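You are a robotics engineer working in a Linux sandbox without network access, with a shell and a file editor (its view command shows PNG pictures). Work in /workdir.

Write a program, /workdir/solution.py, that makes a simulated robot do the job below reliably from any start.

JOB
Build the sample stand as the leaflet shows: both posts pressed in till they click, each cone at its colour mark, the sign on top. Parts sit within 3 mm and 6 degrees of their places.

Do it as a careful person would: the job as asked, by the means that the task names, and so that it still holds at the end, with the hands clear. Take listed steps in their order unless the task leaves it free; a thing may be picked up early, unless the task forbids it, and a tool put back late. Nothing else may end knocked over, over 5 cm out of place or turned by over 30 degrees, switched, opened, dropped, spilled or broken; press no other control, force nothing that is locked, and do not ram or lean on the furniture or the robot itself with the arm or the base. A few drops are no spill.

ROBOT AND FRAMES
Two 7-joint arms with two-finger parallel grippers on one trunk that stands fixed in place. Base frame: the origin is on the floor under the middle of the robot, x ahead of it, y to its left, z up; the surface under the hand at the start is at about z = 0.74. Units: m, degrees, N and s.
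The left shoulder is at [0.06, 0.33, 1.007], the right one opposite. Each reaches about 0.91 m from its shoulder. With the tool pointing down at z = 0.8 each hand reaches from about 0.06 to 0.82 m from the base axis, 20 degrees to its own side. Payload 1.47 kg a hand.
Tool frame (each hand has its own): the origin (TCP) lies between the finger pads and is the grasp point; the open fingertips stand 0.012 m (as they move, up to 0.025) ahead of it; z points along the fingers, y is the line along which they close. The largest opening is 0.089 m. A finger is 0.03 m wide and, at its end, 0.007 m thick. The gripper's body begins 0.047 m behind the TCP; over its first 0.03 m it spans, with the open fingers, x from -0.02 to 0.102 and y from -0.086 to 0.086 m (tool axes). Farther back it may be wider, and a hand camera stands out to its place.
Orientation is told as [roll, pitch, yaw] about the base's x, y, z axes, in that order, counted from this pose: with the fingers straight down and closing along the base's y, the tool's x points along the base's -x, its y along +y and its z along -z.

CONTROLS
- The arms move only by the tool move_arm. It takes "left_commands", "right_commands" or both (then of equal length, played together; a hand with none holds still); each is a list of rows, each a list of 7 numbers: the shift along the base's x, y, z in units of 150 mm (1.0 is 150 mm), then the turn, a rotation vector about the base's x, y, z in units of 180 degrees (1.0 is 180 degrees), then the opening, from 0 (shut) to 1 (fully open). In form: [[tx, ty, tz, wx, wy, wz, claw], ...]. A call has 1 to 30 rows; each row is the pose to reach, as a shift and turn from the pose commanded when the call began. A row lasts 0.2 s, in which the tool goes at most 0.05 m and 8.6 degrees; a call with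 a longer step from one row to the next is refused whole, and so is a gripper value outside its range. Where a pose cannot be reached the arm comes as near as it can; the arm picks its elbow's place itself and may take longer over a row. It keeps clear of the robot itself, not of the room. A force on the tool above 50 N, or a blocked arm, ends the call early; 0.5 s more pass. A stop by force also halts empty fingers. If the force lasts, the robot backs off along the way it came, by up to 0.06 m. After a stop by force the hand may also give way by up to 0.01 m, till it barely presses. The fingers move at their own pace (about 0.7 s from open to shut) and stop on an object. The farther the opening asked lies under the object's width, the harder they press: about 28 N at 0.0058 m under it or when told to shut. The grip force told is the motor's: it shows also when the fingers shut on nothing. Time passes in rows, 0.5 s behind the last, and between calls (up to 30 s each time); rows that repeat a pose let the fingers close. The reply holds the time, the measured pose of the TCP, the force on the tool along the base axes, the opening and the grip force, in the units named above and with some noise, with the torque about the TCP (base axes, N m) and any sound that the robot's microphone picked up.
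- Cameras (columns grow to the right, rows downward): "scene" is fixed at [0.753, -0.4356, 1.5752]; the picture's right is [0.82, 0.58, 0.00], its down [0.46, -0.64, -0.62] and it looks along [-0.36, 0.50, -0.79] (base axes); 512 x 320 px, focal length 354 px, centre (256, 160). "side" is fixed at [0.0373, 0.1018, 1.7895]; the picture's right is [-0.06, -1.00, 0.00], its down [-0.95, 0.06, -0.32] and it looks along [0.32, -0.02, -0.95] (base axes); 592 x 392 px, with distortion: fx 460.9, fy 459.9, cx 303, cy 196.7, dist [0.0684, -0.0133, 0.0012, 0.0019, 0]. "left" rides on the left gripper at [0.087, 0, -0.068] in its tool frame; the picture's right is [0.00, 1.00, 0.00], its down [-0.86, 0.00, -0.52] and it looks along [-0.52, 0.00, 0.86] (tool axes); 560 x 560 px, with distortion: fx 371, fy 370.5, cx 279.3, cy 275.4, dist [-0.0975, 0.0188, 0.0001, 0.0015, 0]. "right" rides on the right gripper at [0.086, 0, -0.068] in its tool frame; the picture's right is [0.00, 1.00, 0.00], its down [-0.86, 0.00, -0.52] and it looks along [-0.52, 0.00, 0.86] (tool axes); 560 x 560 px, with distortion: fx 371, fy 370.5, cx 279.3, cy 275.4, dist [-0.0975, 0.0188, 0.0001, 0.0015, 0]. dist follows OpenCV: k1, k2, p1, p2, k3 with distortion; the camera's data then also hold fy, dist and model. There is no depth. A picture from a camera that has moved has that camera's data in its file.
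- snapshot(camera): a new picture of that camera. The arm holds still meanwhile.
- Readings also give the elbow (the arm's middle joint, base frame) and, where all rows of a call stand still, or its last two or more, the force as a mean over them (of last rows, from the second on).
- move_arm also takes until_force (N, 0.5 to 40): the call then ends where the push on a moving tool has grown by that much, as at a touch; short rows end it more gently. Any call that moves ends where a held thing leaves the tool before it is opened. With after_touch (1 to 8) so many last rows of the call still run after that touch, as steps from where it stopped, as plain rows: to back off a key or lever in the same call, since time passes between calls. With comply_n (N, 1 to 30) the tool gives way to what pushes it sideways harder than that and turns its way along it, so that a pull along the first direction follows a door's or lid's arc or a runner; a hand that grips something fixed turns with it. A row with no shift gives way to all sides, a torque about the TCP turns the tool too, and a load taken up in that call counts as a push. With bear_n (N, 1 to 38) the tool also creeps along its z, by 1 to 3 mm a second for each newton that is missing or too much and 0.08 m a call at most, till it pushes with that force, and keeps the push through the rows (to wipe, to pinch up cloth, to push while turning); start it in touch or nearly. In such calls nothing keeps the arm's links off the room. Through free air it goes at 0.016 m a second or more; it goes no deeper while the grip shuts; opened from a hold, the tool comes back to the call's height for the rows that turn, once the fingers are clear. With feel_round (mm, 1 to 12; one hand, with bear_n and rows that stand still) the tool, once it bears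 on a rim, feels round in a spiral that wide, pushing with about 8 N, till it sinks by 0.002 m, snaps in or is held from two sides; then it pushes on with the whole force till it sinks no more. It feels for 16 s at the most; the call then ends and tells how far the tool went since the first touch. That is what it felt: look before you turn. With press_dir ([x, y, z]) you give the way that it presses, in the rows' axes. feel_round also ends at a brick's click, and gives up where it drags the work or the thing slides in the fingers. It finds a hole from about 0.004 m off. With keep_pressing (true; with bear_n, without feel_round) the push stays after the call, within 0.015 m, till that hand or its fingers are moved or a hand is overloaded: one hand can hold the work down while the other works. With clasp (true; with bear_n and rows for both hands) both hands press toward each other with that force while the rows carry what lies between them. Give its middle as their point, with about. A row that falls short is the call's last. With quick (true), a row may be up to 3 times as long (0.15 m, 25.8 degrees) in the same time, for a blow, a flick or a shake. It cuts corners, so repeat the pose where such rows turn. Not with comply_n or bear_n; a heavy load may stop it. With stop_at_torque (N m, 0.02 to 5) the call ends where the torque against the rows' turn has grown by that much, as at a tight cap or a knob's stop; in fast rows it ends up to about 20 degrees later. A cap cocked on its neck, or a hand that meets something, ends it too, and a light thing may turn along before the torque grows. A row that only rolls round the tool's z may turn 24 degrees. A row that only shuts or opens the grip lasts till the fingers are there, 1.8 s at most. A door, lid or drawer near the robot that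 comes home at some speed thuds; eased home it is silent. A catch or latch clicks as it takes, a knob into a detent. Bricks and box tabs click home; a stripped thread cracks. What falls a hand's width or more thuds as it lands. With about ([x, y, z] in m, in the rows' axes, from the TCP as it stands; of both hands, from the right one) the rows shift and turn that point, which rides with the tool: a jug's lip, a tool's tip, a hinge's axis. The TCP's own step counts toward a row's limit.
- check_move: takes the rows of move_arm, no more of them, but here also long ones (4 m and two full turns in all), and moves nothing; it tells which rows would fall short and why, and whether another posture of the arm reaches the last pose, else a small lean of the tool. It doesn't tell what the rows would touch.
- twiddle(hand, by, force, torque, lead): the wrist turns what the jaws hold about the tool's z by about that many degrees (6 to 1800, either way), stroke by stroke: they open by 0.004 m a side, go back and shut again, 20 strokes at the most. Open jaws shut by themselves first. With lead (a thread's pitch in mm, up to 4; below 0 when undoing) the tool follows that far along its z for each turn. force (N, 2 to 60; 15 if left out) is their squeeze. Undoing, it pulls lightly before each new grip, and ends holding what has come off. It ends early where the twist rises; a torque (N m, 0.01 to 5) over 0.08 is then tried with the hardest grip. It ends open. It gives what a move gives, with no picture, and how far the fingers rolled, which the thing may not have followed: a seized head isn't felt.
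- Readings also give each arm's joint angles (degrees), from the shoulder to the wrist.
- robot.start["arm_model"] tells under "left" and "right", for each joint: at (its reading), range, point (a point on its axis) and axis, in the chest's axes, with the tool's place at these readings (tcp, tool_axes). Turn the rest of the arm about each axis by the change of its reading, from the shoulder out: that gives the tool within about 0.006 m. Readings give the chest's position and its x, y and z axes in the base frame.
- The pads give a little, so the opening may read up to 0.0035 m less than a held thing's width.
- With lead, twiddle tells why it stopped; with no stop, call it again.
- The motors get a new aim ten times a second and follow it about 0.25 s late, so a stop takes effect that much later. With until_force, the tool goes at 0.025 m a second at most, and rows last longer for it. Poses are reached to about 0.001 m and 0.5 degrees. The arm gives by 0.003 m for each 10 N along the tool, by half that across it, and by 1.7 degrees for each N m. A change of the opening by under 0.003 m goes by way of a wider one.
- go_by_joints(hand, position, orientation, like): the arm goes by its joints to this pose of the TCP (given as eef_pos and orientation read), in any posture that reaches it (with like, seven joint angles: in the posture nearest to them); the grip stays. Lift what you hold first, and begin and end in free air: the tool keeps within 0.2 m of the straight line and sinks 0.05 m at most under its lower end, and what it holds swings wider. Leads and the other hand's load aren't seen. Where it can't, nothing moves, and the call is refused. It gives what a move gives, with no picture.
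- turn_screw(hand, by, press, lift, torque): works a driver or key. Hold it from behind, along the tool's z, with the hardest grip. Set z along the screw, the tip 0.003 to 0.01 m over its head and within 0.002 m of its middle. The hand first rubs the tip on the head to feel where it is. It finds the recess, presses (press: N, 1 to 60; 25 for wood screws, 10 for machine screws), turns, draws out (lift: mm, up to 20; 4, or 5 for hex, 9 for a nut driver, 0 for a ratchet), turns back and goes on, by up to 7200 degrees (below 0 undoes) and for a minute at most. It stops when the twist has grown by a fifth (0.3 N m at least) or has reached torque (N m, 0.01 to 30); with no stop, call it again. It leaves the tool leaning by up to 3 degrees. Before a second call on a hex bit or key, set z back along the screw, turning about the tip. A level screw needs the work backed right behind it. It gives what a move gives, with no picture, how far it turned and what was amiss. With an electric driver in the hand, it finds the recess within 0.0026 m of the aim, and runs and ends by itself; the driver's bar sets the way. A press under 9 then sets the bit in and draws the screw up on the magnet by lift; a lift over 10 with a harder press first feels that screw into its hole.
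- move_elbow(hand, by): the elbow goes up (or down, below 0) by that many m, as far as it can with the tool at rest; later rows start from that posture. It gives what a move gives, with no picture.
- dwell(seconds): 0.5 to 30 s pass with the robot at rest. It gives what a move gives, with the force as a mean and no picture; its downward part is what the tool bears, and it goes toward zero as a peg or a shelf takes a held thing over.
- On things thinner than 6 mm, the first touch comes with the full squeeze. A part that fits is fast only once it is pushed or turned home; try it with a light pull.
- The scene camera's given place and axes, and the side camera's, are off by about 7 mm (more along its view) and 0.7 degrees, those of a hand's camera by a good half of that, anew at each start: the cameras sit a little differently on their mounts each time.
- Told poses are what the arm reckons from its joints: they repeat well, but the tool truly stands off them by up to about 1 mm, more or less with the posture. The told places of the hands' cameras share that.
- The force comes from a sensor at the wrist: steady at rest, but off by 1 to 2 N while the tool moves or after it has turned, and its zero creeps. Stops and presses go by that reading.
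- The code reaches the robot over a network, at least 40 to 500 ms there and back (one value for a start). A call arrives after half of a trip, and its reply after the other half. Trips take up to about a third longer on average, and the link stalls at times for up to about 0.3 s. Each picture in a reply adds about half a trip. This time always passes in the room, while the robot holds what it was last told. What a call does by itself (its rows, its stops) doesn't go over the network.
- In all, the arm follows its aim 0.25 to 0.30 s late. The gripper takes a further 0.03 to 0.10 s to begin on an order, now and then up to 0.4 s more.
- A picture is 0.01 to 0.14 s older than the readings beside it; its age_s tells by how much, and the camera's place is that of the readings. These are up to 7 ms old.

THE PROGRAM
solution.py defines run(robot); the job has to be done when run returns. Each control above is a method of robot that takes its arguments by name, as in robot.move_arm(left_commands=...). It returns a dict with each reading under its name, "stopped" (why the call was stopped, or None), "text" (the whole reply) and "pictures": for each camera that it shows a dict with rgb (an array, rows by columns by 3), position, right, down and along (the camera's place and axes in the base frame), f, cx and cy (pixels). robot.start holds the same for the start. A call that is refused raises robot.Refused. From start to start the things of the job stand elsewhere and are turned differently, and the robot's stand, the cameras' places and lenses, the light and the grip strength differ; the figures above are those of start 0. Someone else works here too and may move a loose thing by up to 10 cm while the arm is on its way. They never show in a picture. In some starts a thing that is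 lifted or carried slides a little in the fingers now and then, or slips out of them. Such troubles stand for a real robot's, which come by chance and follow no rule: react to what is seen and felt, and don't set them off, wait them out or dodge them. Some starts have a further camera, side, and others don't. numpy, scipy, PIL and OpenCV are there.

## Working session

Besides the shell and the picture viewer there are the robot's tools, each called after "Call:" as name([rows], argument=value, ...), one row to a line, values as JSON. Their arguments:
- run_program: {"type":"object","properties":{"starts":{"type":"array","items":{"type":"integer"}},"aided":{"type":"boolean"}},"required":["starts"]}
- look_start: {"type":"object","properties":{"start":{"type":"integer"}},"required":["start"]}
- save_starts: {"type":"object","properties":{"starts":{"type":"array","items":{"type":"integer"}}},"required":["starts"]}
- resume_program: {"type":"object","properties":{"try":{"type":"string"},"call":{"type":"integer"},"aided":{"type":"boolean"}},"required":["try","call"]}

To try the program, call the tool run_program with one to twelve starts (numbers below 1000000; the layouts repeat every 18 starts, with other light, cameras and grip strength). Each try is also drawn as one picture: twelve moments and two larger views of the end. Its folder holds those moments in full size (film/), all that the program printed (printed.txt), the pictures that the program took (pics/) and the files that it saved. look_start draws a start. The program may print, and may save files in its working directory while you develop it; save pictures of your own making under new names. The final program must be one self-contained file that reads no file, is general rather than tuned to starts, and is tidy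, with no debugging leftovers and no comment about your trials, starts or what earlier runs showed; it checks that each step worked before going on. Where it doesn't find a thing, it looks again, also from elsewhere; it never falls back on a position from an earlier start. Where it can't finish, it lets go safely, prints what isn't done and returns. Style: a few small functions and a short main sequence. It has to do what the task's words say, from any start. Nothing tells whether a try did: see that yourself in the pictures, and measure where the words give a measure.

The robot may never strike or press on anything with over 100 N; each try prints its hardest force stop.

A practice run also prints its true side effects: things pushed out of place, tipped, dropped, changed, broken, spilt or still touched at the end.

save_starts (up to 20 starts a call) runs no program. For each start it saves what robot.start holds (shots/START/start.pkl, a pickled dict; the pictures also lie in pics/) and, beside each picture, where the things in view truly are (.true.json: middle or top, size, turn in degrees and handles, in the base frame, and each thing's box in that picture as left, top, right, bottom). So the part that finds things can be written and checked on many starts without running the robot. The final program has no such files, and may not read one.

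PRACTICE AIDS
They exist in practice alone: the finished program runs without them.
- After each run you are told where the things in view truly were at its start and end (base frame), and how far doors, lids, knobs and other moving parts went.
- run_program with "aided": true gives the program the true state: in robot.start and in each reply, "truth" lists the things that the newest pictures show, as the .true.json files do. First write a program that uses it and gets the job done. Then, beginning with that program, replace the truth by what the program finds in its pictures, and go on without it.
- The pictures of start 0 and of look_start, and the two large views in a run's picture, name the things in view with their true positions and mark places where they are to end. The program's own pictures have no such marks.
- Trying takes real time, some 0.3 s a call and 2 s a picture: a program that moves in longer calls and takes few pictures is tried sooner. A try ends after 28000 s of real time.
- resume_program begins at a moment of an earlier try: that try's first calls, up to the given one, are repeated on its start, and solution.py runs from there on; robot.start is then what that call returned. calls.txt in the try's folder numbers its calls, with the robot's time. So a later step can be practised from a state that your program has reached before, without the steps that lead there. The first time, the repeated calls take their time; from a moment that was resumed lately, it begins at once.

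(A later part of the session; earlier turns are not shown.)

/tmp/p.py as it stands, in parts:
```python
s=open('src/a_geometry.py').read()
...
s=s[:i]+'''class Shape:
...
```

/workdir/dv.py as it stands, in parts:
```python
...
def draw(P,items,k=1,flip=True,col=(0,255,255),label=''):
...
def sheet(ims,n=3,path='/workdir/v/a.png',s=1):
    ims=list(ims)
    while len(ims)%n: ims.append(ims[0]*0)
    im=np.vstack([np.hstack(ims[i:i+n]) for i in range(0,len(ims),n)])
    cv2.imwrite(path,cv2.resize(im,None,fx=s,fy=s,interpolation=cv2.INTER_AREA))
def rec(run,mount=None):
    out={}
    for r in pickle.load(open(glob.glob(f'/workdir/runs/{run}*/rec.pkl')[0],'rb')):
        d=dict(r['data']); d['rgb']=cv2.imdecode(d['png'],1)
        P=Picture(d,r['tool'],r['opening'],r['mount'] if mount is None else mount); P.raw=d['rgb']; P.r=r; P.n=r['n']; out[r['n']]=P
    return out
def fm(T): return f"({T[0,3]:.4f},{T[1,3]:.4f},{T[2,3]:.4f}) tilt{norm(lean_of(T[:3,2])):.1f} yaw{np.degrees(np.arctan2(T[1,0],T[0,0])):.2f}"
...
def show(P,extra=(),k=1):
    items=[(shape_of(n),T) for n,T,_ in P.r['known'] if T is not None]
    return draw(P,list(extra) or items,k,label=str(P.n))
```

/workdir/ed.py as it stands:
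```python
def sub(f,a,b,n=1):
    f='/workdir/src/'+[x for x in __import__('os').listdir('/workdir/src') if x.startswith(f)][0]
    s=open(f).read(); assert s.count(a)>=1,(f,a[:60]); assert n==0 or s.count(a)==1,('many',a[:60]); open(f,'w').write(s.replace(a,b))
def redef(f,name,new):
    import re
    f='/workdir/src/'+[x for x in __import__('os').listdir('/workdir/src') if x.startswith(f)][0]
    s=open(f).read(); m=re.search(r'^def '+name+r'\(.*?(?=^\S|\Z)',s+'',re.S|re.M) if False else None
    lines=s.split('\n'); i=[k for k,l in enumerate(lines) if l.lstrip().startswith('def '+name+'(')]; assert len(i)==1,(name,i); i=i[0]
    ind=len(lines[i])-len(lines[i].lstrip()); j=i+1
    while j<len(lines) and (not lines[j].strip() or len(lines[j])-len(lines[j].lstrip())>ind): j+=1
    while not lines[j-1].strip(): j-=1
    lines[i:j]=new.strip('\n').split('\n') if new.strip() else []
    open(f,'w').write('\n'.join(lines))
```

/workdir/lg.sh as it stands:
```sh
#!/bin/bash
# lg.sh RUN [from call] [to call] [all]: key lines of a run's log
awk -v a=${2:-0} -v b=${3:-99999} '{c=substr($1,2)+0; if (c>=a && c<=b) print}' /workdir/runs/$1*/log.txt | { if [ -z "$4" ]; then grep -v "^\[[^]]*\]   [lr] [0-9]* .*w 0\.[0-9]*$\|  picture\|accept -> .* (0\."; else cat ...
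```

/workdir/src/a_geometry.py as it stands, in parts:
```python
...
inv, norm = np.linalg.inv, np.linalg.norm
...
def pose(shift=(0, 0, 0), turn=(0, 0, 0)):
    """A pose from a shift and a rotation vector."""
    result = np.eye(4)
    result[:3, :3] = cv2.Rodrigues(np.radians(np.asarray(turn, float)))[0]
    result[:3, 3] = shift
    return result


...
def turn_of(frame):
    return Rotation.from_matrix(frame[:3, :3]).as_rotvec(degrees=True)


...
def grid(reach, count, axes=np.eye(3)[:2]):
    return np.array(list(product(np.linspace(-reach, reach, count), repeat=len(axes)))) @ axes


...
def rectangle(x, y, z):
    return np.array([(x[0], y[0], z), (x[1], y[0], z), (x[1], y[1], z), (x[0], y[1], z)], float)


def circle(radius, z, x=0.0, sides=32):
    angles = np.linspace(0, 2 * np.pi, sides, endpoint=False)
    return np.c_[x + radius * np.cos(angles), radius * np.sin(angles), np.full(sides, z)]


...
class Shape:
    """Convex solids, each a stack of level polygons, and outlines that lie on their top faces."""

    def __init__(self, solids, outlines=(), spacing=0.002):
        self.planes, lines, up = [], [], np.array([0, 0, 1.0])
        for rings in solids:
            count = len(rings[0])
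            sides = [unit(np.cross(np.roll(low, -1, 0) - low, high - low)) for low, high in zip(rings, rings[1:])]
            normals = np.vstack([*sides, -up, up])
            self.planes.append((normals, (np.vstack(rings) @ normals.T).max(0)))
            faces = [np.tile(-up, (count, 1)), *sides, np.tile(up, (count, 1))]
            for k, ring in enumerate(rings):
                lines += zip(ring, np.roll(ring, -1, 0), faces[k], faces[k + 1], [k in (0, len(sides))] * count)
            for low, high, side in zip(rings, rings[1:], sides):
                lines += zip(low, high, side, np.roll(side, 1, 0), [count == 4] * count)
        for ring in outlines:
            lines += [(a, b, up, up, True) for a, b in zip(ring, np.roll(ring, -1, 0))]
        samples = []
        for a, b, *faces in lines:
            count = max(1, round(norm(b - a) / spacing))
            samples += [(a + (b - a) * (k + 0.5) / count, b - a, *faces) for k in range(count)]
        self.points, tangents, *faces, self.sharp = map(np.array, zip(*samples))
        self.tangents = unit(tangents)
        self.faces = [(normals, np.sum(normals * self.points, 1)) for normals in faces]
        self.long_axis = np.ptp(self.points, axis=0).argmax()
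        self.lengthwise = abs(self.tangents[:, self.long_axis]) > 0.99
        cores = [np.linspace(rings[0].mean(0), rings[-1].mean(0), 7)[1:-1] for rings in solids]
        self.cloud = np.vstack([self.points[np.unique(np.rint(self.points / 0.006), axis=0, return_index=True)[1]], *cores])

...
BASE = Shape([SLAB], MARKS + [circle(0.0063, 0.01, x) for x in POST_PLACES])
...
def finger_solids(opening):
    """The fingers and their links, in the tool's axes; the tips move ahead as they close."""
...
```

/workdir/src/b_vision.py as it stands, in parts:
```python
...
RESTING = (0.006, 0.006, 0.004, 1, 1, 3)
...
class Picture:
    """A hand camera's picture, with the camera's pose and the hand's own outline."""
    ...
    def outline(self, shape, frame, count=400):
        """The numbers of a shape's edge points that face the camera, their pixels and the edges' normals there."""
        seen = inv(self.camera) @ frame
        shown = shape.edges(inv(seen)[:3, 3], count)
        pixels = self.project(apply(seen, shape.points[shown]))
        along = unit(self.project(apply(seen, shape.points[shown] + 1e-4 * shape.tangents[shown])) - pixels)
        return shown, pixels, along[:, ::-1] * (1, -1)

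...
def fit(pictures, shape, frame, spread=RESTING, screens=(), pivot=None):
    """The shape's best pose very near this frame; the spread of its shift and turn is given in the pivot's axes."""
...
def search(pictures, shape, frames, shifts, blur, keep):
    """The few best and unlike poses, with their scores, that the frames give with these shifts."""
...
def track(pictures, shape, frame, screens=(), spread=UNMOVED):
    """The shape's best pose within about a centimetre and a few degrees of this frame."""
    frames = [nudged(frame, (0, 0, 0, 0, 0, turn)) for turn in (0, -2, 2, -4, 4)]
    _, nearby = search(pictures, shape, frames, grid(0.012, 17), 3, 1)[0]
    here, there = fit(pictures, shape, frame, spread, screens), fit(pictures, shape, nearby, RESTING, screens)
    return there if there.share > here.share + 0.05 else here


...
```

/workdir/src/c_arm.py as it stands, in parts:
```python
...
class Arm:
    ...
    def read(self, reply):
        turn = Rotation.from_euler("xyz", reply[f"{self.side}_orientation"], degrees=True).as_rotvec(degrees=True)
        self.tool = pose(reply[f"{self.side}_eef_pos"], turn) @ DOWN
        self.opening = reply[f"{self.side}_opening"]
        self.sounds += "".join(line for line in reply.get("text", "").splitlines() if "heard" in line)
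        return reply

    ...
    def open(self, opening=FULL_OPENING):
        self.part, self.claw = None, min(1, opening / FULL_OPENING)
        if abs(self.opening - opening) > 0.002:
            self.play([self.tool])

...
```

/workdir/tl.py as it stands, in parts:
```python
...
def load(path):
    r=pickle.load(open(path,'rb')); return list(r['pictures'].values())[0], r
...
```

```bash
cd /workdir && for r in $(ls runs | grep '^012'); do echo "== $r"; grep "mount ====\|insert ->\|is_seated -> True\|calibrate ->\|measure_stand ->" runs/$r/log.txt | sed 's/^[^]]*\] //; s/mount =*//; s/measure_stand ->/stand/; s/is_seated -> True/seat/; s/insert -> //; s/ tilt0.0//' | awk '/^ (post|hole|cone|sign)/{printf "\n"} {printf "%s | ", $0}' | cut -c1-190; echo; done
```

```text
== 012_start1
calibrate -> [ 0.   2.2 -4.4] [0.19 0.02 0.1 ] (0.4363,-0.0295,0.7617) yaw-89.8 | calibrate -> [ 0.6 -4.3 -8.6] [ 0.11  0.19 -0.34] (0.4363,-0.0308,0.7616) yaw-90.2 | 
 post 1 | stand (0.4357,-0.0291,0.7617) yaw-90.0 | True off [-0.1 -0.7  0.7] [ 0.06  0.02 -0.12] | seat [-0.  -0.8  0.7] | 
 post 2 | stand (0.4363,-0.0298,0.7618) yaw-90.0 | True off [-0.7 -0.3  0.8] [0.16 0.01 0.17] | seat [-0.1 -0.5  1. ] | 
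 hole plate | stand (0.4365,-0.0294,0.7618) yaw-89.8 | True off [-0.3 -0.6  0.6] [ 0.16 -0.05  0.09] | seat [ 0.1 -0.5  0.7] | 
 cone 1 | stand (0.4365,-0.0297,0.7631) yaw-89.9 | True off [-0.1 -0.3 -0.8] [0.01 0.31 0.01] | seat [ 0.3  0.3 -0.8] | 
 cone 2 | stand (0.4364,-0.0305,0.7627) yaw-90.1 | True off [-0.1 -0.2 -1.7] [-0.04 -0.02 -0.14] | seat [ 0.9  0.6 -1.7] | 
 cone 3 | stand (0.4366,-0.0302,0.7623) yaw-90.2 | True off [-0.2  0.  -2. ] [-0.06 -0.03 -0.04] | seat [ 0.3  0.8 -1.8] | 
 sign | stand (0.4361,-0.0306,0.7622) yaw-90.2 | True off [ 0.2  0.3 -3.3] [ 0.27 -0.22 -0.34] | seat [-0.7  0.5 -1.6] | 

== 012_start14
calibrate -> [ 0.8 -0.   6.3] [-0.01 -0.12 -0.15] (0.4343,0.0199,0.7624) yaw-90.0 | calibrate -> [ 3.8 -0.8  3.1] [-0.08 -0.14 -0.37] (0.4343,0.0206,0.7623) yaw-90.1 | 
 post 1 | stand (0.4347,0.0203,0.7624) yaw-90.0 | True off [ 0.  -0.5  0.8] [ 0.22  0.05 -0.05] | seat [ 0.1 -0.1  0.8] | 
 post 2 | stand (0.4343,0.0202,0.7626) yaw-90.0 | True off [ 0.  -0.5  0.8] [ 0.19 -0.14 -0.41] | seat [0. 0. 1.] | 
 hole plate | stand (0.4345,0.0199,0.7624) yaw-90.0 | True off [0.8 0.1 0.5] [ 0.09 -0.04 -0.32] | seat [ 0.2 -0.   0.5] | 
 cone 2 | stand (0.4346,0.0199,0.7627) yaw-90.1 | True off [-0.2  0.4 -0.1] [-0.12 -0.12  0.26] | seat [ 0.1  0.6 -0.1] | 
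 cone 1 | stand (0.4343,0.0204,0.7630) yaw-90.2 | True off [-0.2  0.2  0.3] [ 0.06 -0.11  0.13] | seat [-0.5  0.5  0.3] | 
 cone 3 | stand (0.4344,0.0202,0.7631) yaw-90.2 | True off [ 0.9 -0.  -0.5] [ 0.07  0.01 -0.06] | seat [-0.5  1.9 -0.4] | 
 sign | stand (0.4341,0.0203,0.7632) yaw-90.2 | True off [-3.5 -2.3 -5.2] [-8.58 -0.94  1.24] | 

== 012_start16
calibrate -> [ 1.5  1.6 -2. ] [-0.    0.06  0.06] (0.4353,0.0194,0.7620) yaw-90.1 | calibrate -> [ 0.5 -0.  -6.4] [-0.02 -0.15  0.17] (0.4343,0.0194,0.7606) yaw-89.6 | 
 post 1 | stand (0.4349,0.0197,0.7626) yaw-90.0 | True off [ 0.1 -0.   0.9] [0.07 0.07 0.27] | seat [-0.1 -0.4  0.9] | 
 post 2 | stand (0.4348,0.0193,0.7624) yaw-90.1 | True off [ 0.4 -0.2  0.8] [0.27 0.19 0.03] | seat [-0.1 -0.3  0.9] | 
 hole plate | stand (0.4350,0.0194,0.7620) yaw-90.0 | True off [ 0.1 -0.6  0.6] [0.07 0.19 0.32] | seat [-0.1 -0.2  0.7] | 
 cone 3 | stand (0.4348,0.0192,0.7631) yaw-89.7 | True off [-0.  -0.2 -1.2] [0.18 0.23 0.04] | seat [-1.7  0.3 -1.6] | 
 cone 1 | stand (0.4357,0.0202,0.7595) yaw-89.6 | True off [ 0.6 -0.6 -1.3] [-0.1  -0.22  0.2 ] | seat [ 0.2  0.8 -1.3] | 
 cone 2 | stand (0.4343,0.0194,0.7598) yaw-89.3 | True off [ 0.6  0.5 -2.4] [-0.14 -0.03 -0.33] | seat [-0.3  3.8 -1.4] | 
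 sign | stand (0.4361,0.0199,0.7580) yaw-89.5 | True off [0.5 0.3 0.2] [-0.23 -0.08 -0.15] | seat [-2.  -0.7  0. ] | 

== 012_start17
calibrate -> [0.7 3.6 1.7] [-0.07  0.26 -0.01] (0.4343,0.0191,0.7620) tilt0.1 yaw-89.9 | calibrate -> [5.5 2.  4.1] [-0.15  0.16 -0.24] (0.4342,0.0207,0.7634) tilt0.1 yaw-90.0 | 
 post 1 | stand (0.4341,0.0195,0.7629) yaw-90.0 | True off [-0.1 -0.2  0.8] [ 0.02  0.03 -0.44] | seat [-0.1 -0.3  0.9] | 
 post 2 | stand (0.4338,0.0194,0.7626) yaw-90.0 | True off [-0.1 -0.5  1.3] [-0.04  0.16  0.01] | seat [ 0.  -0.6  1.4] | 
 hole plate | stand (0.4336,0.0204,0.7623) yaw-89.8 | True off [-1.8  0.6 -1.3] [-0.25 -1.28  0.22] | seat [-0.7 -0.1 -1. ] | 
 cone 2 | stand (0.4324,0.0207,0.7623) yaw-89.8 | True off [-0.7 -0.1 -1.5] [ 0.07 -0.02 -0.17] | seat [ 0.4  0.7 -1.4] | 
 cone 1 | stand (0.4342,0.0216,0.7638) yaw-90.4 | True off [-0.1  0.4  1.7] [0.22 0.22 0.06] | seat [-0.8 -1.5  1.5] | 
 cone 3 | stand (0.4348,0.0218,0.7642) yaw-90.2 | True off [ 0.2 -0.5  1.1] [-0.14 -0.43 -0.17] | seat [-0.5 -0.4  1.5] | 
 sign | stand (0.4347,0.0209,0.7642) yaw-90.2 | True off [-0.2  0.2  1. ] [ 0.2  -0.68  0.16] | seat [-0.1 -2.2  0.8] | 

== 012_start5
calibrate -> [-1.   4.6 -4.4] [-0.07  0.52 -0.3 ] (0.4355,-0.0299,0.7614) yaw-90.1 | calibrate -> [ 0.6 -3.6 -0.3] [-0.11  0.03 -0.11] (0.4355,-0.0304,0.7620) yaw-90.1 | 
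 post 1 | stand (0.4358,-0.0289,0.7620) yaw-90.1 | True off [-0.  -0.4  0.7] [ 0.08  0.04 -0.2 ] | seat [ 0.2 -0.1  0.9] | 
 post 2 | stand (0.4350,-0.0289,0.7620) yaw-90.2 | True off [-0.5  0.2  0.7] [-0.11  0.02 -0.07] | seat [-0.1 -0.2  0.8] | 
 hole plate | stand (0.4352,-0.0292,0.7619) yaw-90.0 | True off [-0.1  0.1 -0.1] [-0.01  0.06 -0.03] | seat [1.  1.2 0.1] | 
 cone 1 | stand (0.4356,-0.0304,0.7647) yaw-90.1 | True off [ 0.2 -0.3 -1.8] [-0.06 -0.28  0.24] | seat [-0.4  0.7 -1.8] | 
 cone 2 | stand (0.4355,-0.0306,0.7633) yaw-90.1 | True off [-0.6  1.  -0.3] [ 0.24 -0.07  0.14] | seat [ 0.   0.4 -0.2] | 
 cone 3 | stand (0.4366,-0.0312,0.7633) yaw-90.2 | True off [-0.6 -0.1 -1.5] [ 0.38 -0.01  0.08] | seat [-1.3  0.  -1.6] | 
 sign | stand (0.4357,-0.0310,0.7632) yaw-90.1 | True off [ 0.3  0.5 -1.9] [-0.42  0.06 -0.23] | seat [-1.3  1.  -0.9] | 

== 012_start9
calibrate -> [2.6 1.5 5.7] [-0.11  0.14 -0.07] (0.4348,-0.0803,0.7621) yaw-90.0 | calibrate -> [ 3.2  6.2 -0.2] [-0.18 -0.1  -0.07] (0.4353,-0.0806,0.7618) yaw-90.0 | 
 post 1 | stand (0.4354,-0.0795,0.7618) yaw-90.2 | True off [-0.8 -1.   2.4] [ 0.05  0.34 -0.14] | seat [-0.3 -0.8  2.7] | 
 post 2 | stand (0.4351,-0.0797,0.7620) yaw-90.0 | True off [ 0.2 -0.   0.9] [ 0.09 -0.02 -0.02] | seat [-0.4  0.5  1. ] | 
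 hole plate | stand (0.4354,-0.0803,0.7621) yaw-89.9 | True off [-0.5 -0.   1.5] [-0.14 -0.15  0.03] | seat [ 0.9 -0.9  1.5] | 
 cone 2 | stand (0.4349,-0.0805,0.7639) yaw-89.9 | True off [ 0.7  0.3 -0.4] [ 0.07 -0.15 -0.17] | seat [ 0.1  1.4 -0.4] | 
 cone 1 | stand (0.4357,-0.0817,0.7627) yaw-89.9 | True off [ 1.2 -0.  -0.4] [0.15 0.07 0.05] | seat [-0.7  1.1 -0.4] | 
 cone 3 | stand (0.4350,-0.0823,0.7629) yaw-90.0 | True off [ 0.3 -0.  -0.5] [-0.12 -0.34 -0.16] | seat [-0.4  1.7 -0.4] | 
 sign | stand (0.4350,-0.0812,0.7628) yaw-90.0 | True off [ 0.4 -0.5 -0.4] [-0.51  0.18  0.03] | seat [-0.9  0.7 -0.5] | 
```

```bash
cd /workdir && W=200 ./lg.sh 012_start16 0 36 all | grep "track -> BASE\|picture\|calibrate" | head -60; cat > t25.py <<'E'
from dv import *
R=rec(sys.argv[1]); ims=[]
for n in map(int,sys.argv[2:]):
    P=R[n]; T=dict((a,T) for a,T,_ in P.r['known'])['base']; s=track([P],BASE,T,spread=RESTING); print(n,fm(s.pose),s.share); ims.append(draw(P,[(BASE,s.pose)],label=str(n)))
sheet(ims,3)
E
```

```text
[5]   picture 1
[7]   picture 2
[7] track -> BASE (0.4365,0.0197,0.7591) tilt0.2 yaw-90.0 share 0.90 views 1.0
[9]   picture 3
[11]   picture 4
[13]   picture 5
[15]   picture 6
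[17]   picture 7
[17] track -> BASE (0.4344,0.0177,0.7593) tilt0.1 yaw-90.0 share 0.93 views 1.0
[17] track -> BASE (0.4382,0.0179,0.7601) tilt0.3 yaw-90.0 share 0.95 views 1.0
[17] track -> BASE (0.4368,0.0212,0.7595) tilt0.2 yaw-90.0 share 0.91 views 1.0
[17] track -> BASE (0.4369,0.0189,0.7598) yaw-90.1 share 0.92 views 0.8
[17] track -> BASE (0.4354,0.0173,0.7596) tilt0.3 yaw-90.1 share 0.91 views 1.0
[17] calibrate -> [ 1.5  1.6 -2. ] [-0.    0.06  0.06] (0.4353,0.0194,0.7620) yaw-90.1
[19]   picture 8
[23]   picture 9
[25]   picture 10
[27]   picture 11
[29]   picture 12
[31]   picture 13
[31] track -> BASE (0.4386,0.0205,0.7537) tilt0.4 yaw-89.3 share 0.93 views 1.0
[31] track -> BASE (0.4368,0.0174,0.7575) tilt0.7 yaw-89.4 share 0.65 views 1.0
[31] track -> BASE (0.4331,0.0200,0.7567) tilt0.7 yaw-89.5 share 0.79 views 1.0
[31] track -> BASE (0.4341,0.0222,0.7602) tilt0.2 yaw-89.4 share 0.63 views 0.9
[31] track -> BASE (0.4363,0.0195,0.7549) tilt0.5 yaw-89.4 share 0.75 views 1.0
[31] calibrate -> [ 0.5 -0.  -6.4] [-0.02 -0.15  0.17] (0.4343,0.0194,0.7606) yaw-89.6
[33]   picture 14
[36]   picture 15
```

```bash
cd /workdir && python t25.py 012_start16 9 10 11 12 13 3; python - <<'E'
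import json
for s in ('left','right'): print(open(f'/workdir/shots/16/pics/000_{s}.json').read()[:600] if __import__('os').path.exists(f'/workdir/shots/16/pics/000_{s}.json') else None)
E
```

```text
9 (0.4386,0.0205,0.7537) tilt0.4 yaw-89.30 0.9255803550843958
10 (0.4368,0.0174,0.7575) tilt0.7 yaw-89.40 0.6544741600301444
11 (0.4331,0.0200,0.7567) tilt0.7 yaw-89.45 0.7927738935624401
12 (0.4341,0.0222,0.7602) tilt0.2 yaw-89.38 0.634723017759963
13 (0.4363,0.0195,0.7549) tilt0.5 yaw-89.37 0.7460428761562312
3 (0.4344,0.0177,0.7593) tilt0.1 yaw-90.01 0.930023248626072
{"position": [0.3349, 0.1922, 1.0878], "right": [0.0012, 1.0, 0.0002], "down": [0.8561, -0.0011, 0.5167], "along": [0.5167, -0.0005, -0.8561], "f": 371.0, "cx": 279.3, "cy": 275.4, "fy": 370.5, "dist": [-0.0975, 0.0188, 0.0001, 0.0015, 0], "model": "radial", "age_s": 0.135}
{"position": [0.3478, -0.1623, 1.1258], "right": [-0.0021, 1.0, -0.0021], "down": [0.8554, 0.0029, 0.518], "along": [0.518, -0.0007, -0.8554], "f": 371.0, "cx": 279.3, "cy": 275.4, "fy": 370.5, "dist": [-0.0975, 0.0188, 0.0001, 0.0015, 0], "model": "radial", "age_s": 0.117}
```

View /workdir/v/a.png

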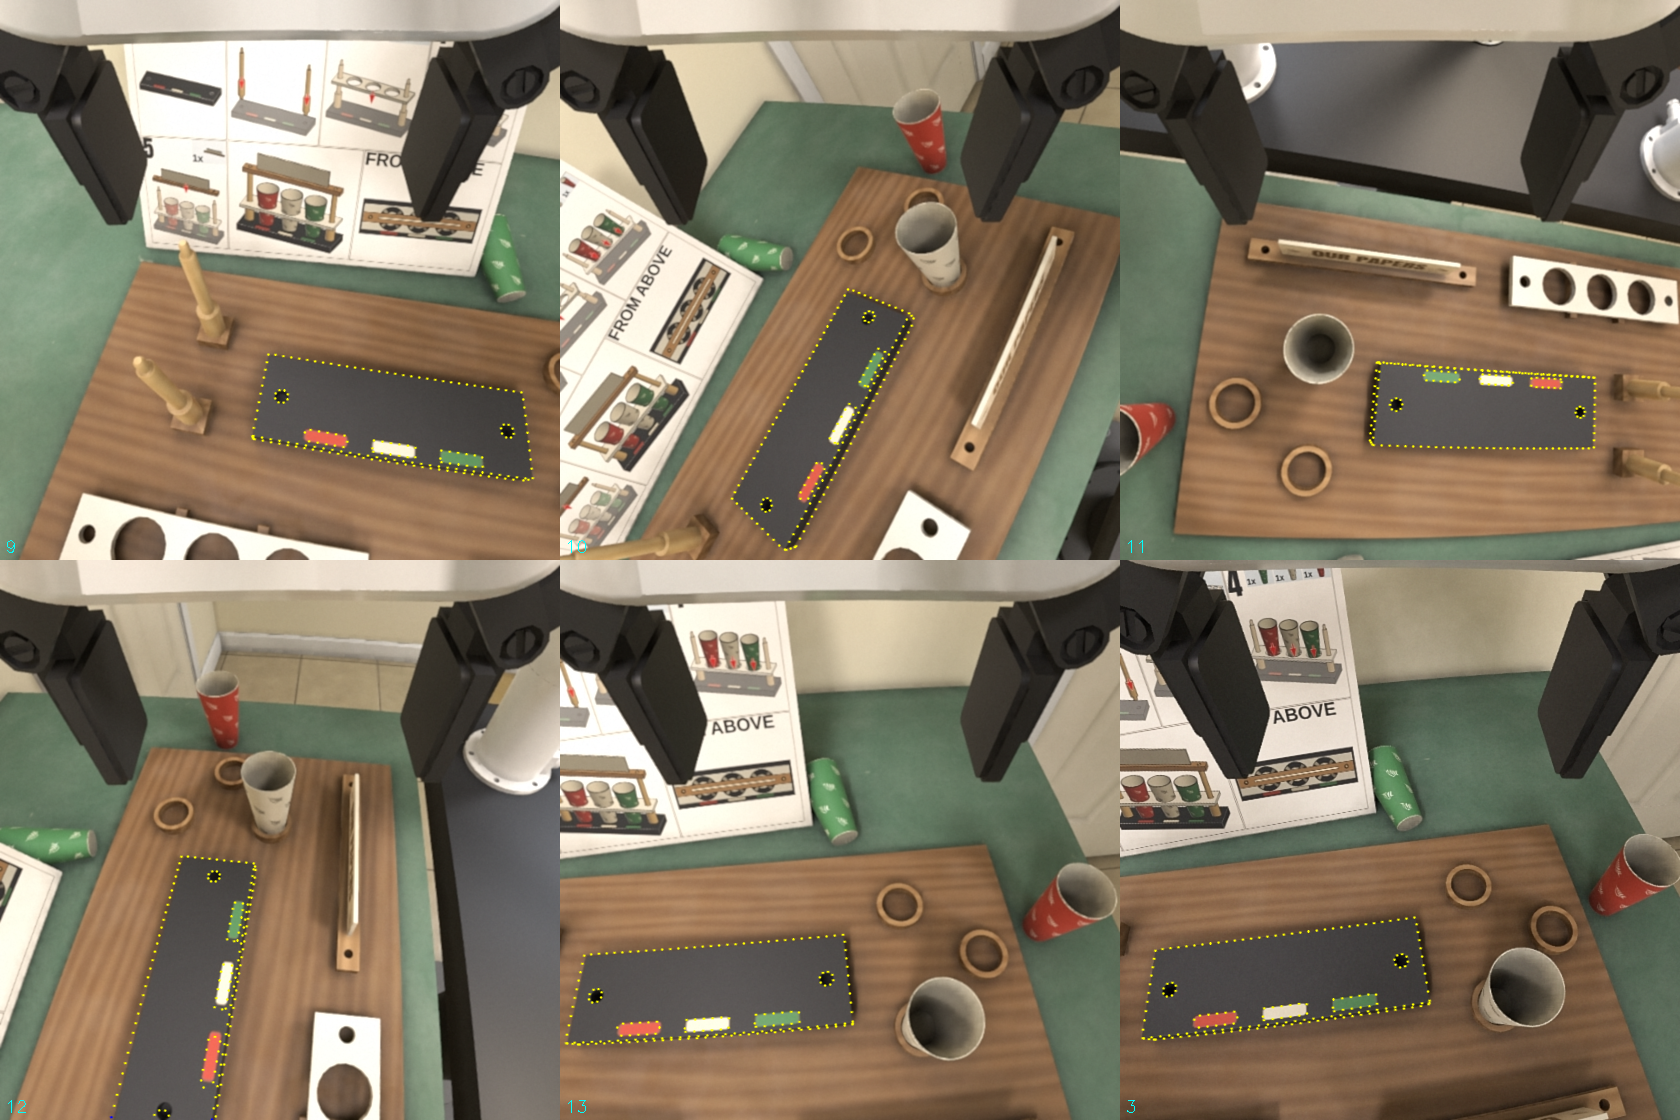

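```bash
cd /workdir && cat > t26.py <<'E'
from dv import *
ims=[]
for a in sys.argv[1:]:
    run,n=a.split(':'); R=rec(run); P=R[int(n)]; side=P.r['side']
    mount=[r.r['mount'] for r in R.values() if r.r['side']==side][-1]; P.camera=P.told@mount
    k=4; raw=np.clip(255*(P.raw/255.)**0.55,0,255).astype(np.uint8)
    im=cv2.resize(np.ascontiguousarray(raw[...,::-1]),None,fx=k,fy=k,interpolation=cv2.INTER_CUBIC)
    sh=Shape(finger_solids(P.r['opening'])[::2],spacing=0.002); i,px,_=P.outline(sh,P.r['tool'],2000)
    for u in px: cv2.circle(im,tuple(int(v) for v in ((u+0.5)*k-0.5)*16),20,(0,255,255),-1,cv2.LINE_AA,4)
    im=im[::-1,::-1]; ims.append(np.hstack([im[70*k:250*k,40*k:180*k],im[70*k:250*k,380*k:520*k]]))
sheet(ims,2,s=0.8)
E
python t26.py 012_start16:10 012_start16:4 012_start9:10 012_start1:11
```

```text
(no output)
```

View /workdir/v/a.png

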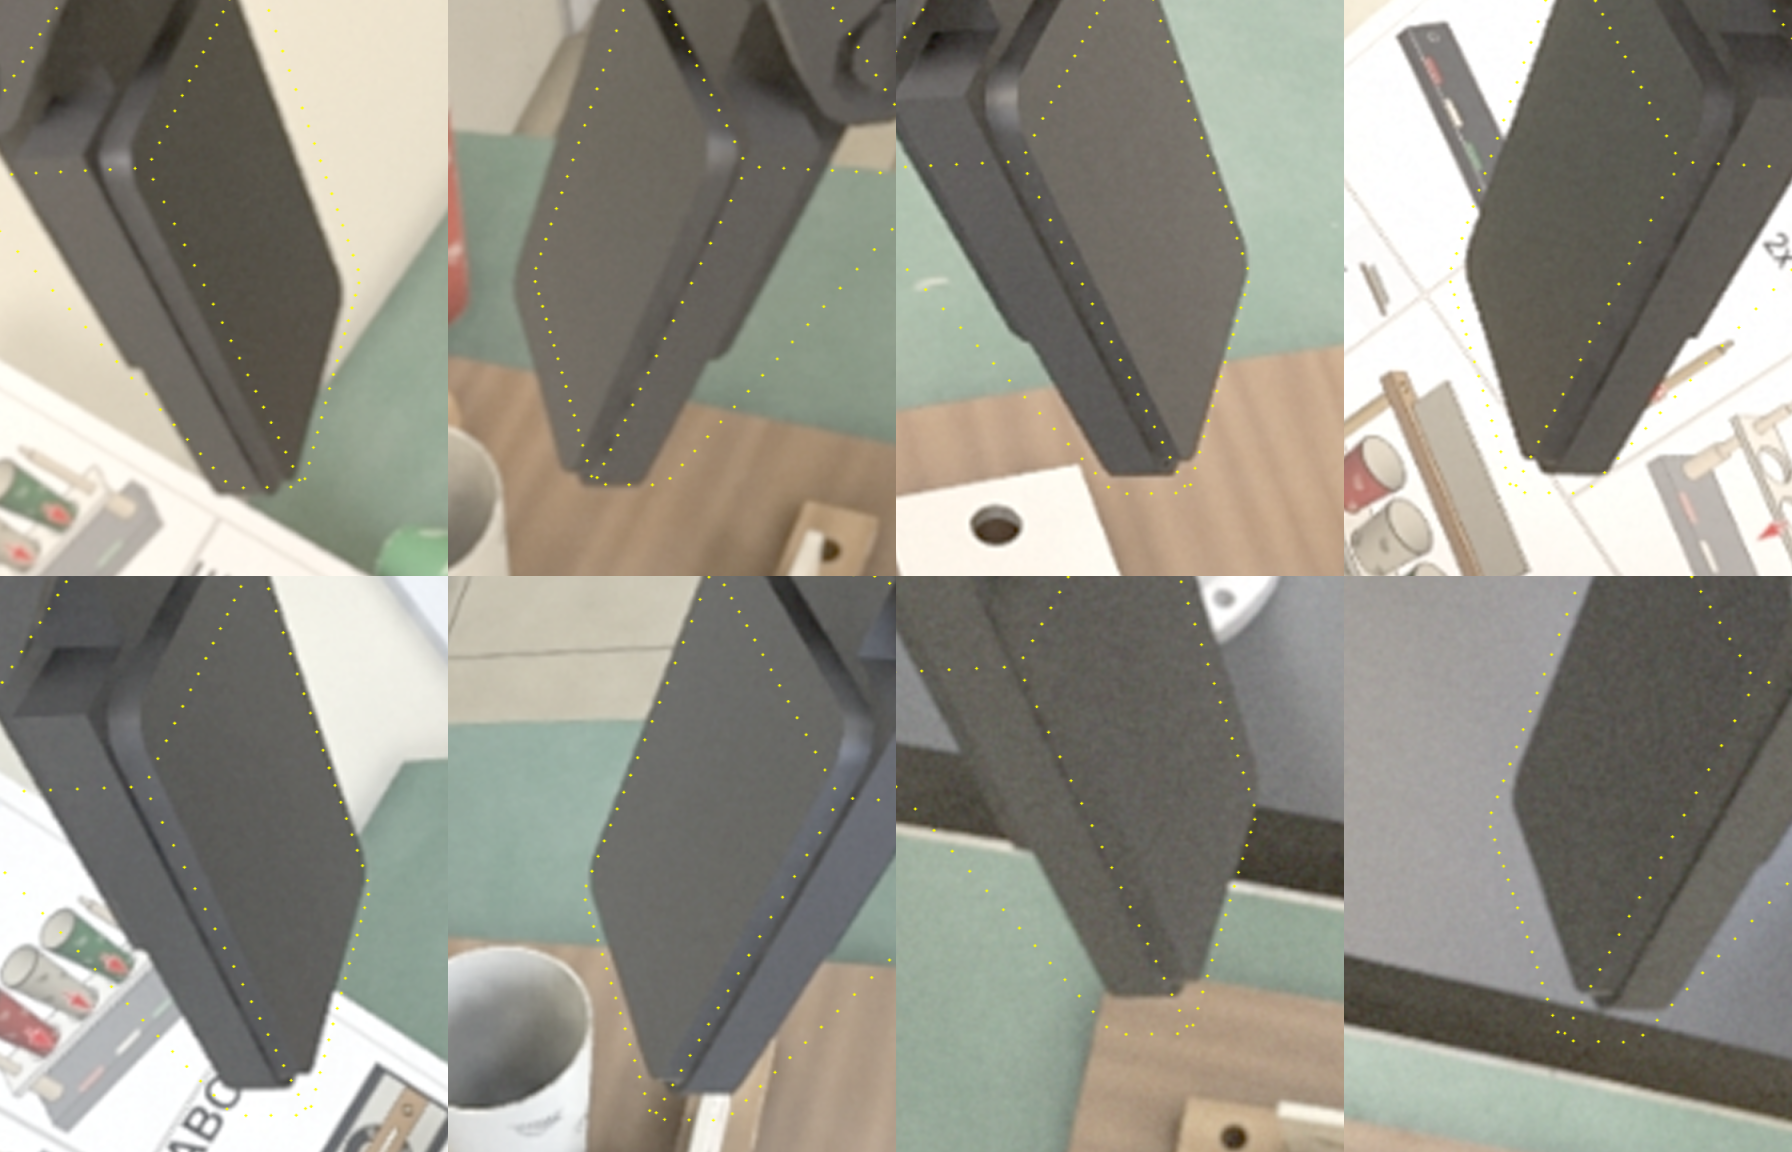

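```bash
cd /workdir && cat > t27.py <<'E'
# collect the calibration pictures of all runs
from dv import *
import re
out=[]
for d in sorted(glob.glob('runs/0*')):
    if not os.path.exists(d+'/rec.pkl') or not os.path.exists(d+'/log.txt'): continue
    log=open(d+'/log.txt').read(); R=pickle.load(open(d+'/rec.pkl','rb')); last=[]
    for l in log.split('\n'):
        m=re.search(r'picture (\d+)',l)
        if m: last.append(int(m[1]))
        m=re.search(r'calibrate -> .*\((\S+)\) tilt',l)
        if m and len(last)>=5:
            rs=[R[n-1] for n in last[-5:]]
            if all(r['opening']>0.088 and r['side']==rs[0]['side'] for r in rs):
                b=np.array(eval(m[1])); tb=(min((0.435,0.485,0.535),key=lambda v:abs(v-b[0])),round((b[1]-0.02)/0.05)*0.05+0.02,0.762)
                out.append(dict(run=os.path.basename(d),side=rs[0]['side'],recs=rs,base=tb,est=b))
seen=set(); keep=[]
for o in out[::-1]:
    k=(o['run'].split('_')[1],o['side'])
    if k not in seen: seen.add(k); keep.append(o); print(o['run'],o['side'],o['base'],((o['est']-o['base'])*1e3).round(1),o['recs'][0]['data']['rgb'].shape if 'rgb' in o['recs'][0]['data'] else '',o['recs'][0]['data']['f'])
pickle.dump(keep,open('calsets.pkl','wb'))
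E
python t27.py; nproc
```

```text
012_start9 right (0.435, -0.08, 0.762) [ 0.3 -0.6 -0.2]  371.0
012_start9 left (0.435, -0.08, 0.762) [-0.2 -0.3  0.1]  371.0
012_start5 right (0.435, -0.030000000000000002, 0.762) [ 0.5 -0.4  0. ]  371.0
012_start5 left (0.435, -0.030000000000000002, 0.762) [ 0.5  0.1 -0.6]  371.0
012_start17 right (0.435, 0.02, 0.762) [-0.8  0.7  1.4]  371.0
012_start17 left (0.435, 0.02, 0.762) [-0.7 -0.9  0. ]  371.0
012_start16 right (0.435, 0.02, 0.762) [-0.7 -0.6 -1.4]  371.0
012_start16 left (0.435, 0.02, 0.762) [ 0.3 -0.6  0. ]  371.0
012_start14 right (0.435, 0.02, 0.762) [-0.7  0.6  0.3]  371.0
012_start14 left (0.435, 0.02, 0.762) [-0.7 -0.1  0.4]  371.0
012_start1 right (0.435, -0.030000000000000002, 0.762) [ 1.3 -0.8 -0.4]  371.0
012_start1 left (0.435, -0.030000000000000002, 0.762) [ 1.3  0.5 -0.3]  371.0
011_start2 right (0.535, 0.12000000000000001, 0.762) [-0.8 -0.8 -0.8]  371.0
011_start2 left (0.535, 0.12000000000000001, 0.762) [ 0.3 -1.8  0.2]  371.0
011_start0 right (0.435, 0.12000000000000001, 0.762) [ 0.3 -0.9  0.1]  371.0
011_start0 left (0.435, 0.12000000000000001, 0.762) [0.4 0.4 0.1]  371.0
009_start3 right (0.435, 0.07, 0.762) [-1.  -1.  -0.2]  371.0
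009_start3 left (0.435, 0.07, 0.762) [-0.6 -1.8 -0.1]  371.0
008_start4 right (0.435, 0.07, 0.762) [-0.7 -0.7 -0.3]  371.0
008_start4 left (0.435, 0.07, 0.762) [ 0.7 -0.2  0.5]  371.0
2
```

```bash
cd /workdir && cat > t28.py <<'E'
from dv import *
import copy
sets=pickle.load(open('calsets.pkl','rb'))
def pics(o):
    out=[]
    for r in o['recs']:
        d=dict(r['data']); d['rgb']=cv2.imdecode(d['png'],1); P=Picture(d,r['tool'],r['opening'],np.eye(4)); P.raw=d['rgb']; P.d=d; out.append(P)
    return out
def tips(p,w=0.0888):
    a,tp,y0,y1,b,tf=p; solids=[]
    for s in (-1,1):
        solids.append([rectangle((-a,a),sorted((s*w/2,s*(w/2+y0))),z) for z in (-0.006,tp)])
        solids.append([rectangle((-b,b),sorted((s*(w/2+y0),s*(w/2+y1))),z) for z in (0.0,tf)])
    return Shape(solids,spacing=0.001)
def meanpic(Ps):
    d=dict(Ps[0].d,rgb=np.mean([P.raw for P in Ps],0)); M=Picture(d,pose((0,0,-5)),0.08,np.eye(4)); M.raw=np.uint8(d['rgb']); return M
if __name__=='__main__':
    sh=tips((0.0148,0.0108,0.0018,0.0065,0.015,0.012)); ims=[]
    for o in sets:
        Ps=pics(o); M=meanpic(Ps); tool=Ps[0].fingers.pose; t0=time.time()
        _,fr=search([M],sh,[tool],grid(0.012,17,np.eye(3)),4,1)[0]
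        s=fit([M],sh,fr,(0.003,0.003,0.003,0.3,0.3,0.3))
        print(o['run'],o['side'],((inv(tool)@s.pose)[:3,3]*1e3).round(1),turn_of(inv(tool)@s.pose).round(2),f'{s.share:.2f} {time.time()-t0:.1f}s')
        k=4; raw=np.clip(255*(M.raw/255.)**0.55,0,255).astype(np.uint8); im=cv2.resize(np.ascontiguousarray(raw[...,::-1]),None,fx=k,fy=k,interpolation=cv2.INTER_CUBIC)
        for u in M.outline(sh,s.pose,2000)[1]: cv2.circle(im,tuple(int(v) for v in ((u+0.5)*k-0.5)*16),18,(0,255,255),-1,cv2.LINE_AA,4)
        im=im[::-1,::-1]; ims.append(np.hstack([im[110*k:260*k,60*k:180*k],im[110*k:260*k,380*k:500*k]]))
    sheet(ims[4:8],2,s=0.9)
E
python t28.py
```

```text
012_start9 right [-13.7   3.8  -6.9] [-0.09  0.04  0.03] 0.17 0.1s
012_start9 left [ 8.1 11.   4.3] [-0.03 -0.    0.03] 0.26 0.1s
012_start5 right [11.9 -7.6  5.5] [ 0.03 -0.01 -0.  ] 0.23 0.1s
012_start5 left [-13.2  -8.3  -5.3] [-0.01  0.01  0.02] 0.16 0.1s
012_start17 right [ 3.  -4.1 11.7] [-0.03 -0.02  0.05] 0.27 0.1s
012_start17 left [ -7.7 -11.2 -12. ] [ 0.02 -0.03  0.02] 0.15 0.1s
012_start16 right [ -1.9   1.1 -12.1] [ 0.11 -0.01  0.02] 0.19 0.1s
012_start16 left [-12.2 -10.3 -10.7] [ 0.02  0.02 -0.02] 0.18 0.1s
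012_start14 right [-4.9 -9.9  6.2] [ 0.05 -0.02  0.  ] 0.23 0.1s
012_start14 left [-8.6 -7.5  4.1] [ 0.   -0.01 -0.01] 0.18 0.1s
012_start1 right [-6.9 -2.   5.2] [-0.05 -0.    0.04] 0.26 0.1s
012_start1 left [-9.6 13.7 -5.2] [ 0.02 -0.   -0.02] 0.19 0.1s
011_start2 right [15.9 -9.8  7.7] [ 0.01 -0.01 -0.01] 0.21 0.1s
011_start2 left [  7.1 -11.2   1.7] [-0.03 -0.    0.04] 0.23 0.1s
011_start0 right [-0.1 -4.6 11.8] [-0.03 -0.    0.01] 0.29 0.1s
011_start0 left [ 2.2 -6.4 -1.6] [0.01 0.   0.03] 0.18 0.1s
009_start3 right [ 1.4  0.2 -1. ] [-0.01 -0.    0.05] 0.24 0.1s
009_start3 left [-7.8 -9.5 10.7] [ 0.01 -0.03  0.  ] 0.25 0.1s
008_start4 right [ -9.8 -10.8 -12. ] [ 0.01 -0.01  0.01] 0.15 0.1s
008_start4 left [ 6.1 -6.8 -1.8] [-0.13  0.01  0.09] 0.18 0.1s
```

View /workdir/v/a.png

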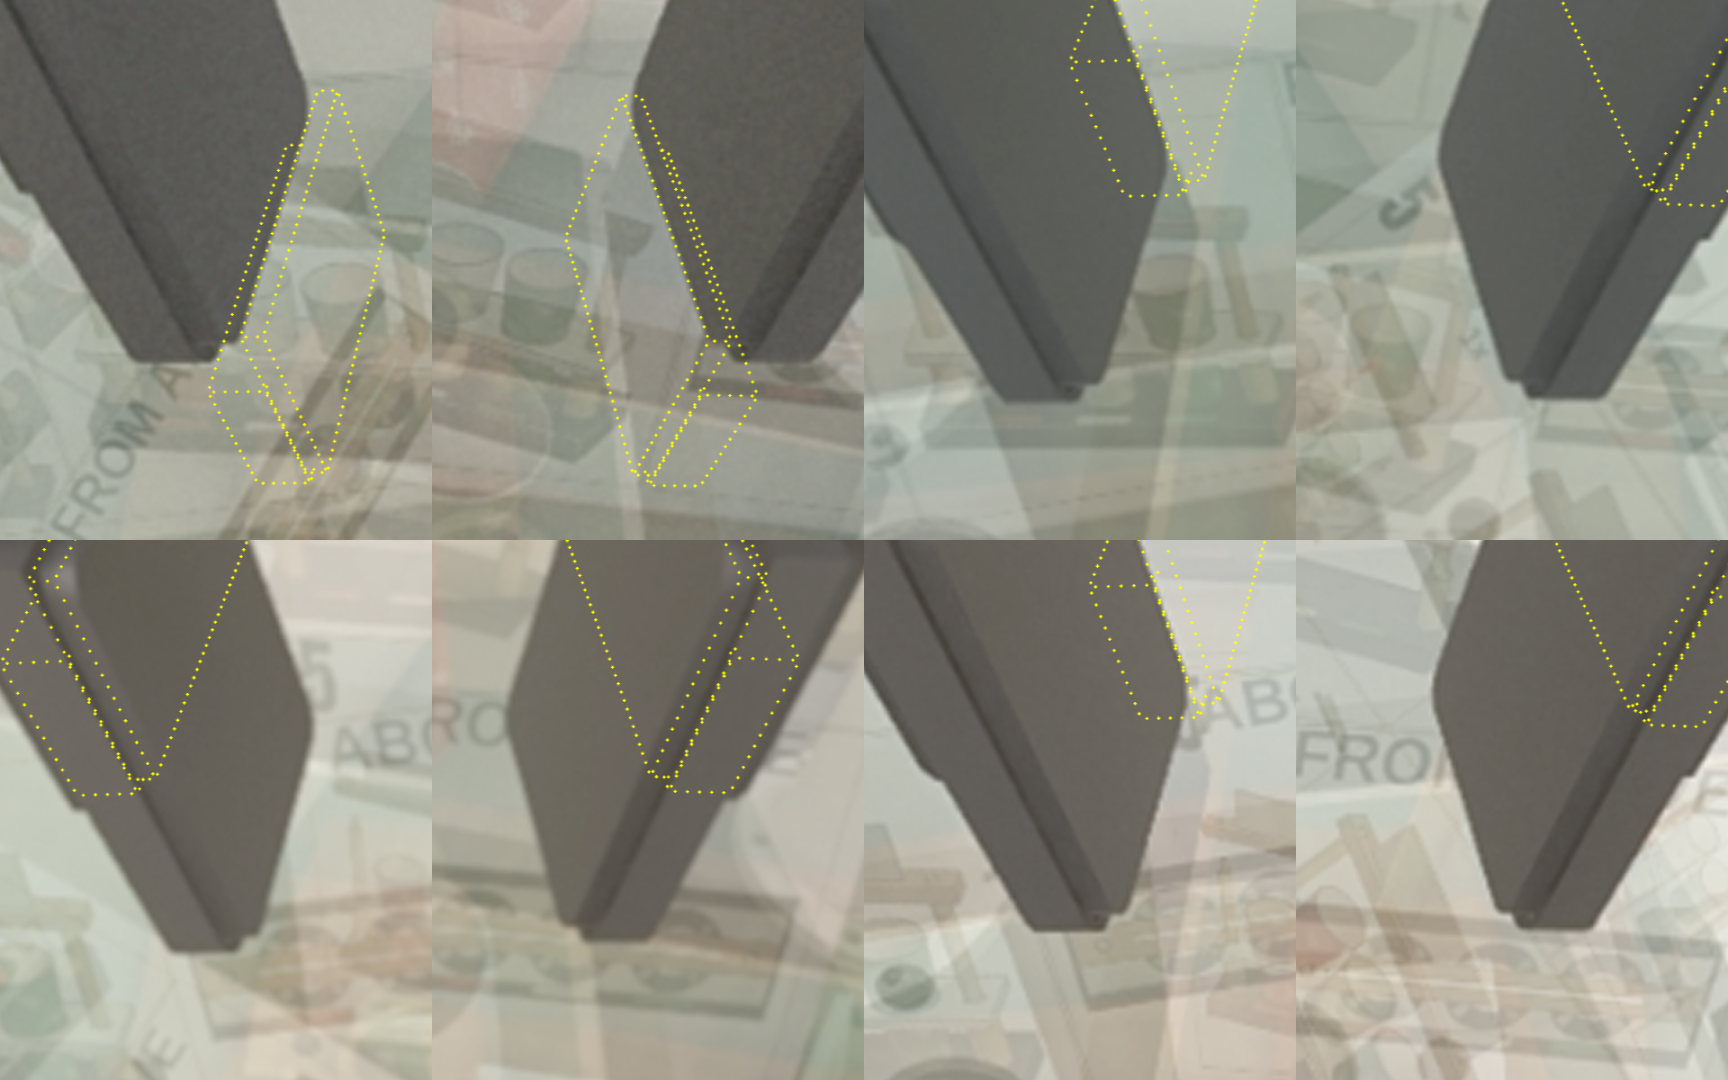

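```bash
cd /workdir && cp -r src src_012 && python - <<'E'
from ed import *
sub('a','''    """Convex solids, each a stack of level polygons, and outlines that lie on their top faces."""

    def __init__(self, solids, outlines=(), spacing=0.002):''','''    """Convex solids, each a stack of level polygons; outlines that lie on their top faces; strokes that always show."""

    def __init__(self, solids, outlines=(), strokes=(), spacing=0.002):''')
sub('a','''        samples = []
''','''        for stroke in strokes:
            lines += [(a, b, up, -up, True) for a, b in zip(stroke, stroke[1:])]
        samples = []
''')
E
cat > t28.py <<'E'
from dv import *
sets=pickle.load(open('calsets.pkl','rb'))
def pics(o):
    out=[]
    for r in o['recs']:
        d=dict(r['data']); d['rgb']=cv2.imdecode(d['png'],1); P=Picture(d,r['tool'],r['opening'],np.eye(4)); P.raw=d['rgb']; P.d=d; out.append(P)
    return out
def tips(p,w=0.0444):
    a,tp,y1,b,tf,y2,a2,tp2=p
    S=[[(-a,w,-0.012),(-a2,w,tp-0.002)],[(-0.012,w,tp),(0.012,w,tp2)],[(b,w+0.002,tf),(b,w+y1,tf)],[(b,w+y1,tf-0.0005),(b,w+y2,0.002)]]
    return Shape([],strokes=[np.array(s)*(1,side,1) for s in S for side in (1,-1)],spacing=0.0007)
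def meanpic(Ps):
    d=dict(Ps[0].d,rgb=np.mean([P.raw for P in Ps],0)); M=Picture(d,pose((0,0,-5)),0.08,np.eye(4)); M.raw=np.uint8(d['rgb']); return M
p0=np.array((0.0148,0.0108,0.0065,0.015,0.012,0.0075,0.0148,0.0108))
if __name__=='__main__':
    sh=tips(p0); ims=[]
    for o in sets:
        Ps=pics(o); M=meanpic(Ps); tool=Ps[0].fingers.pose; t0=time.time()
        _,fr=search([M],sh,[tool],grid(0.012,17,np.eye(3)),4,1)[0]
        s=fit([M],sh,fr,(0.003,0.003,0.003,0.3,0.3,0.3))
        print(o['run'],o['side'],((inv(tool)@s.pose)[:3,3]*1e3).round(1),turn_of(inv(tool)@s.pose).round(2),f'{s.share:.2f} {time.time()-t0:.1f}s')
        k=4; raw=np.clip(255*(M.raw/255.)**0.55,0,255).astype(np.uint8); im=cv2.resize(np.ascontiguousarray(raw[...,::-1]),None,fx=k,fy=k,interpolation=cv2.INTER_CUBIC)
        for u in M.outline(sh,s.pose,2000)[1]: cv2.circle(im,tuple(int(v) for v in ((u+0.5)*k-0.5)*16),18,(0,255,255),-1,cv2.LINE_AA,4)
        im=im[::-1,::-1]; ims.append(np.hstack([im[110*k:260*k,60*k:180*k],im[110*k:260*k,380*k:500*k]]))
    sheet(ims[4:8],2,s=0.7)
E
python t28.py
```

```text
012_start9 right [ 4.3 -3.7  3.3] [-0.05  0.04  0.07] 0.40 0.1s
012_start9 left [ 3.9 -2.9 -5.5] [0.05 0.02 0.01] 0.62 0.1s
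012_start5 right [-3.8 -0.7 -2.5] [-0.07  0.02  0.09] 0.41 0.1s
012_start5 left [0.4 0.9 5.8] [-0.04  0.01  0.17] 0.61 0.1s
012_start17 right [ 6.9 -3.  -6.5] [ 0.15 -0.01 -0.04] 0.74 0.1s
012_start17 left [ 4.3 -1.5 -0.5] [ 0.2   0.   -0.12] 0.41 0.1s
012_start16 right [-2.7  1.1  8.4] [ 0.29 -0.   -0.3 ] 0.48 0.1s
012_start16 left [ 0.3 -1.2  1.7] [ 0.06 -0.01 -0.08] 0.63 0.1s
012_start14 right [ 2.  -3.7 -3.5] [-0.05 -0.01  0.04] 0.65 0.1s
012_start14 left [ 4.4 -1.  -6.5] [-0.15  0.01  0.12] 0.58 0.1s
012_start1 right [-7.8 -2.   5.2] [-0.18  0.    0.23] 0.55 0.1s
012_start1 left [-0.6  0.4  4. ] [ 0.12 -0.01 -0.12] 0.71 0.1s
011_start2 right [2.2 1.8 4.1] [ 0.14 -0.   -0.21] 0.74 0.1s
011_start2 left [1.3 1.1 0.9] [ 0.12  0.03 -0.08] 0.59 0.1s
011_start0 right [ 0.9 -4.5 -5. ] [ 0.07  0.02 -0.1 ] 0.76 0.1s
011_start0 left [ 1.2 -6.4 -1.6] [-0.09  0.03  0.15] 0.40 0.1s
009_start3 right [ 0.7  0.2 -1. ] [-0.07  0.01  0.12] 0.54 0.1s
009_start3 left [ 0.6 -3.1 -0.1] [-0.04 -0.04  0.04] 0.47 0.1s
008_start4 right [ 2.1 -1.2 -0.4] [-0.25 -0.    0.19] 0.55 0.1s
008_start4 left [ 5.1 -6.8 -1.8] [-0.22  0.04  0.23] 0.47 0.1s
```

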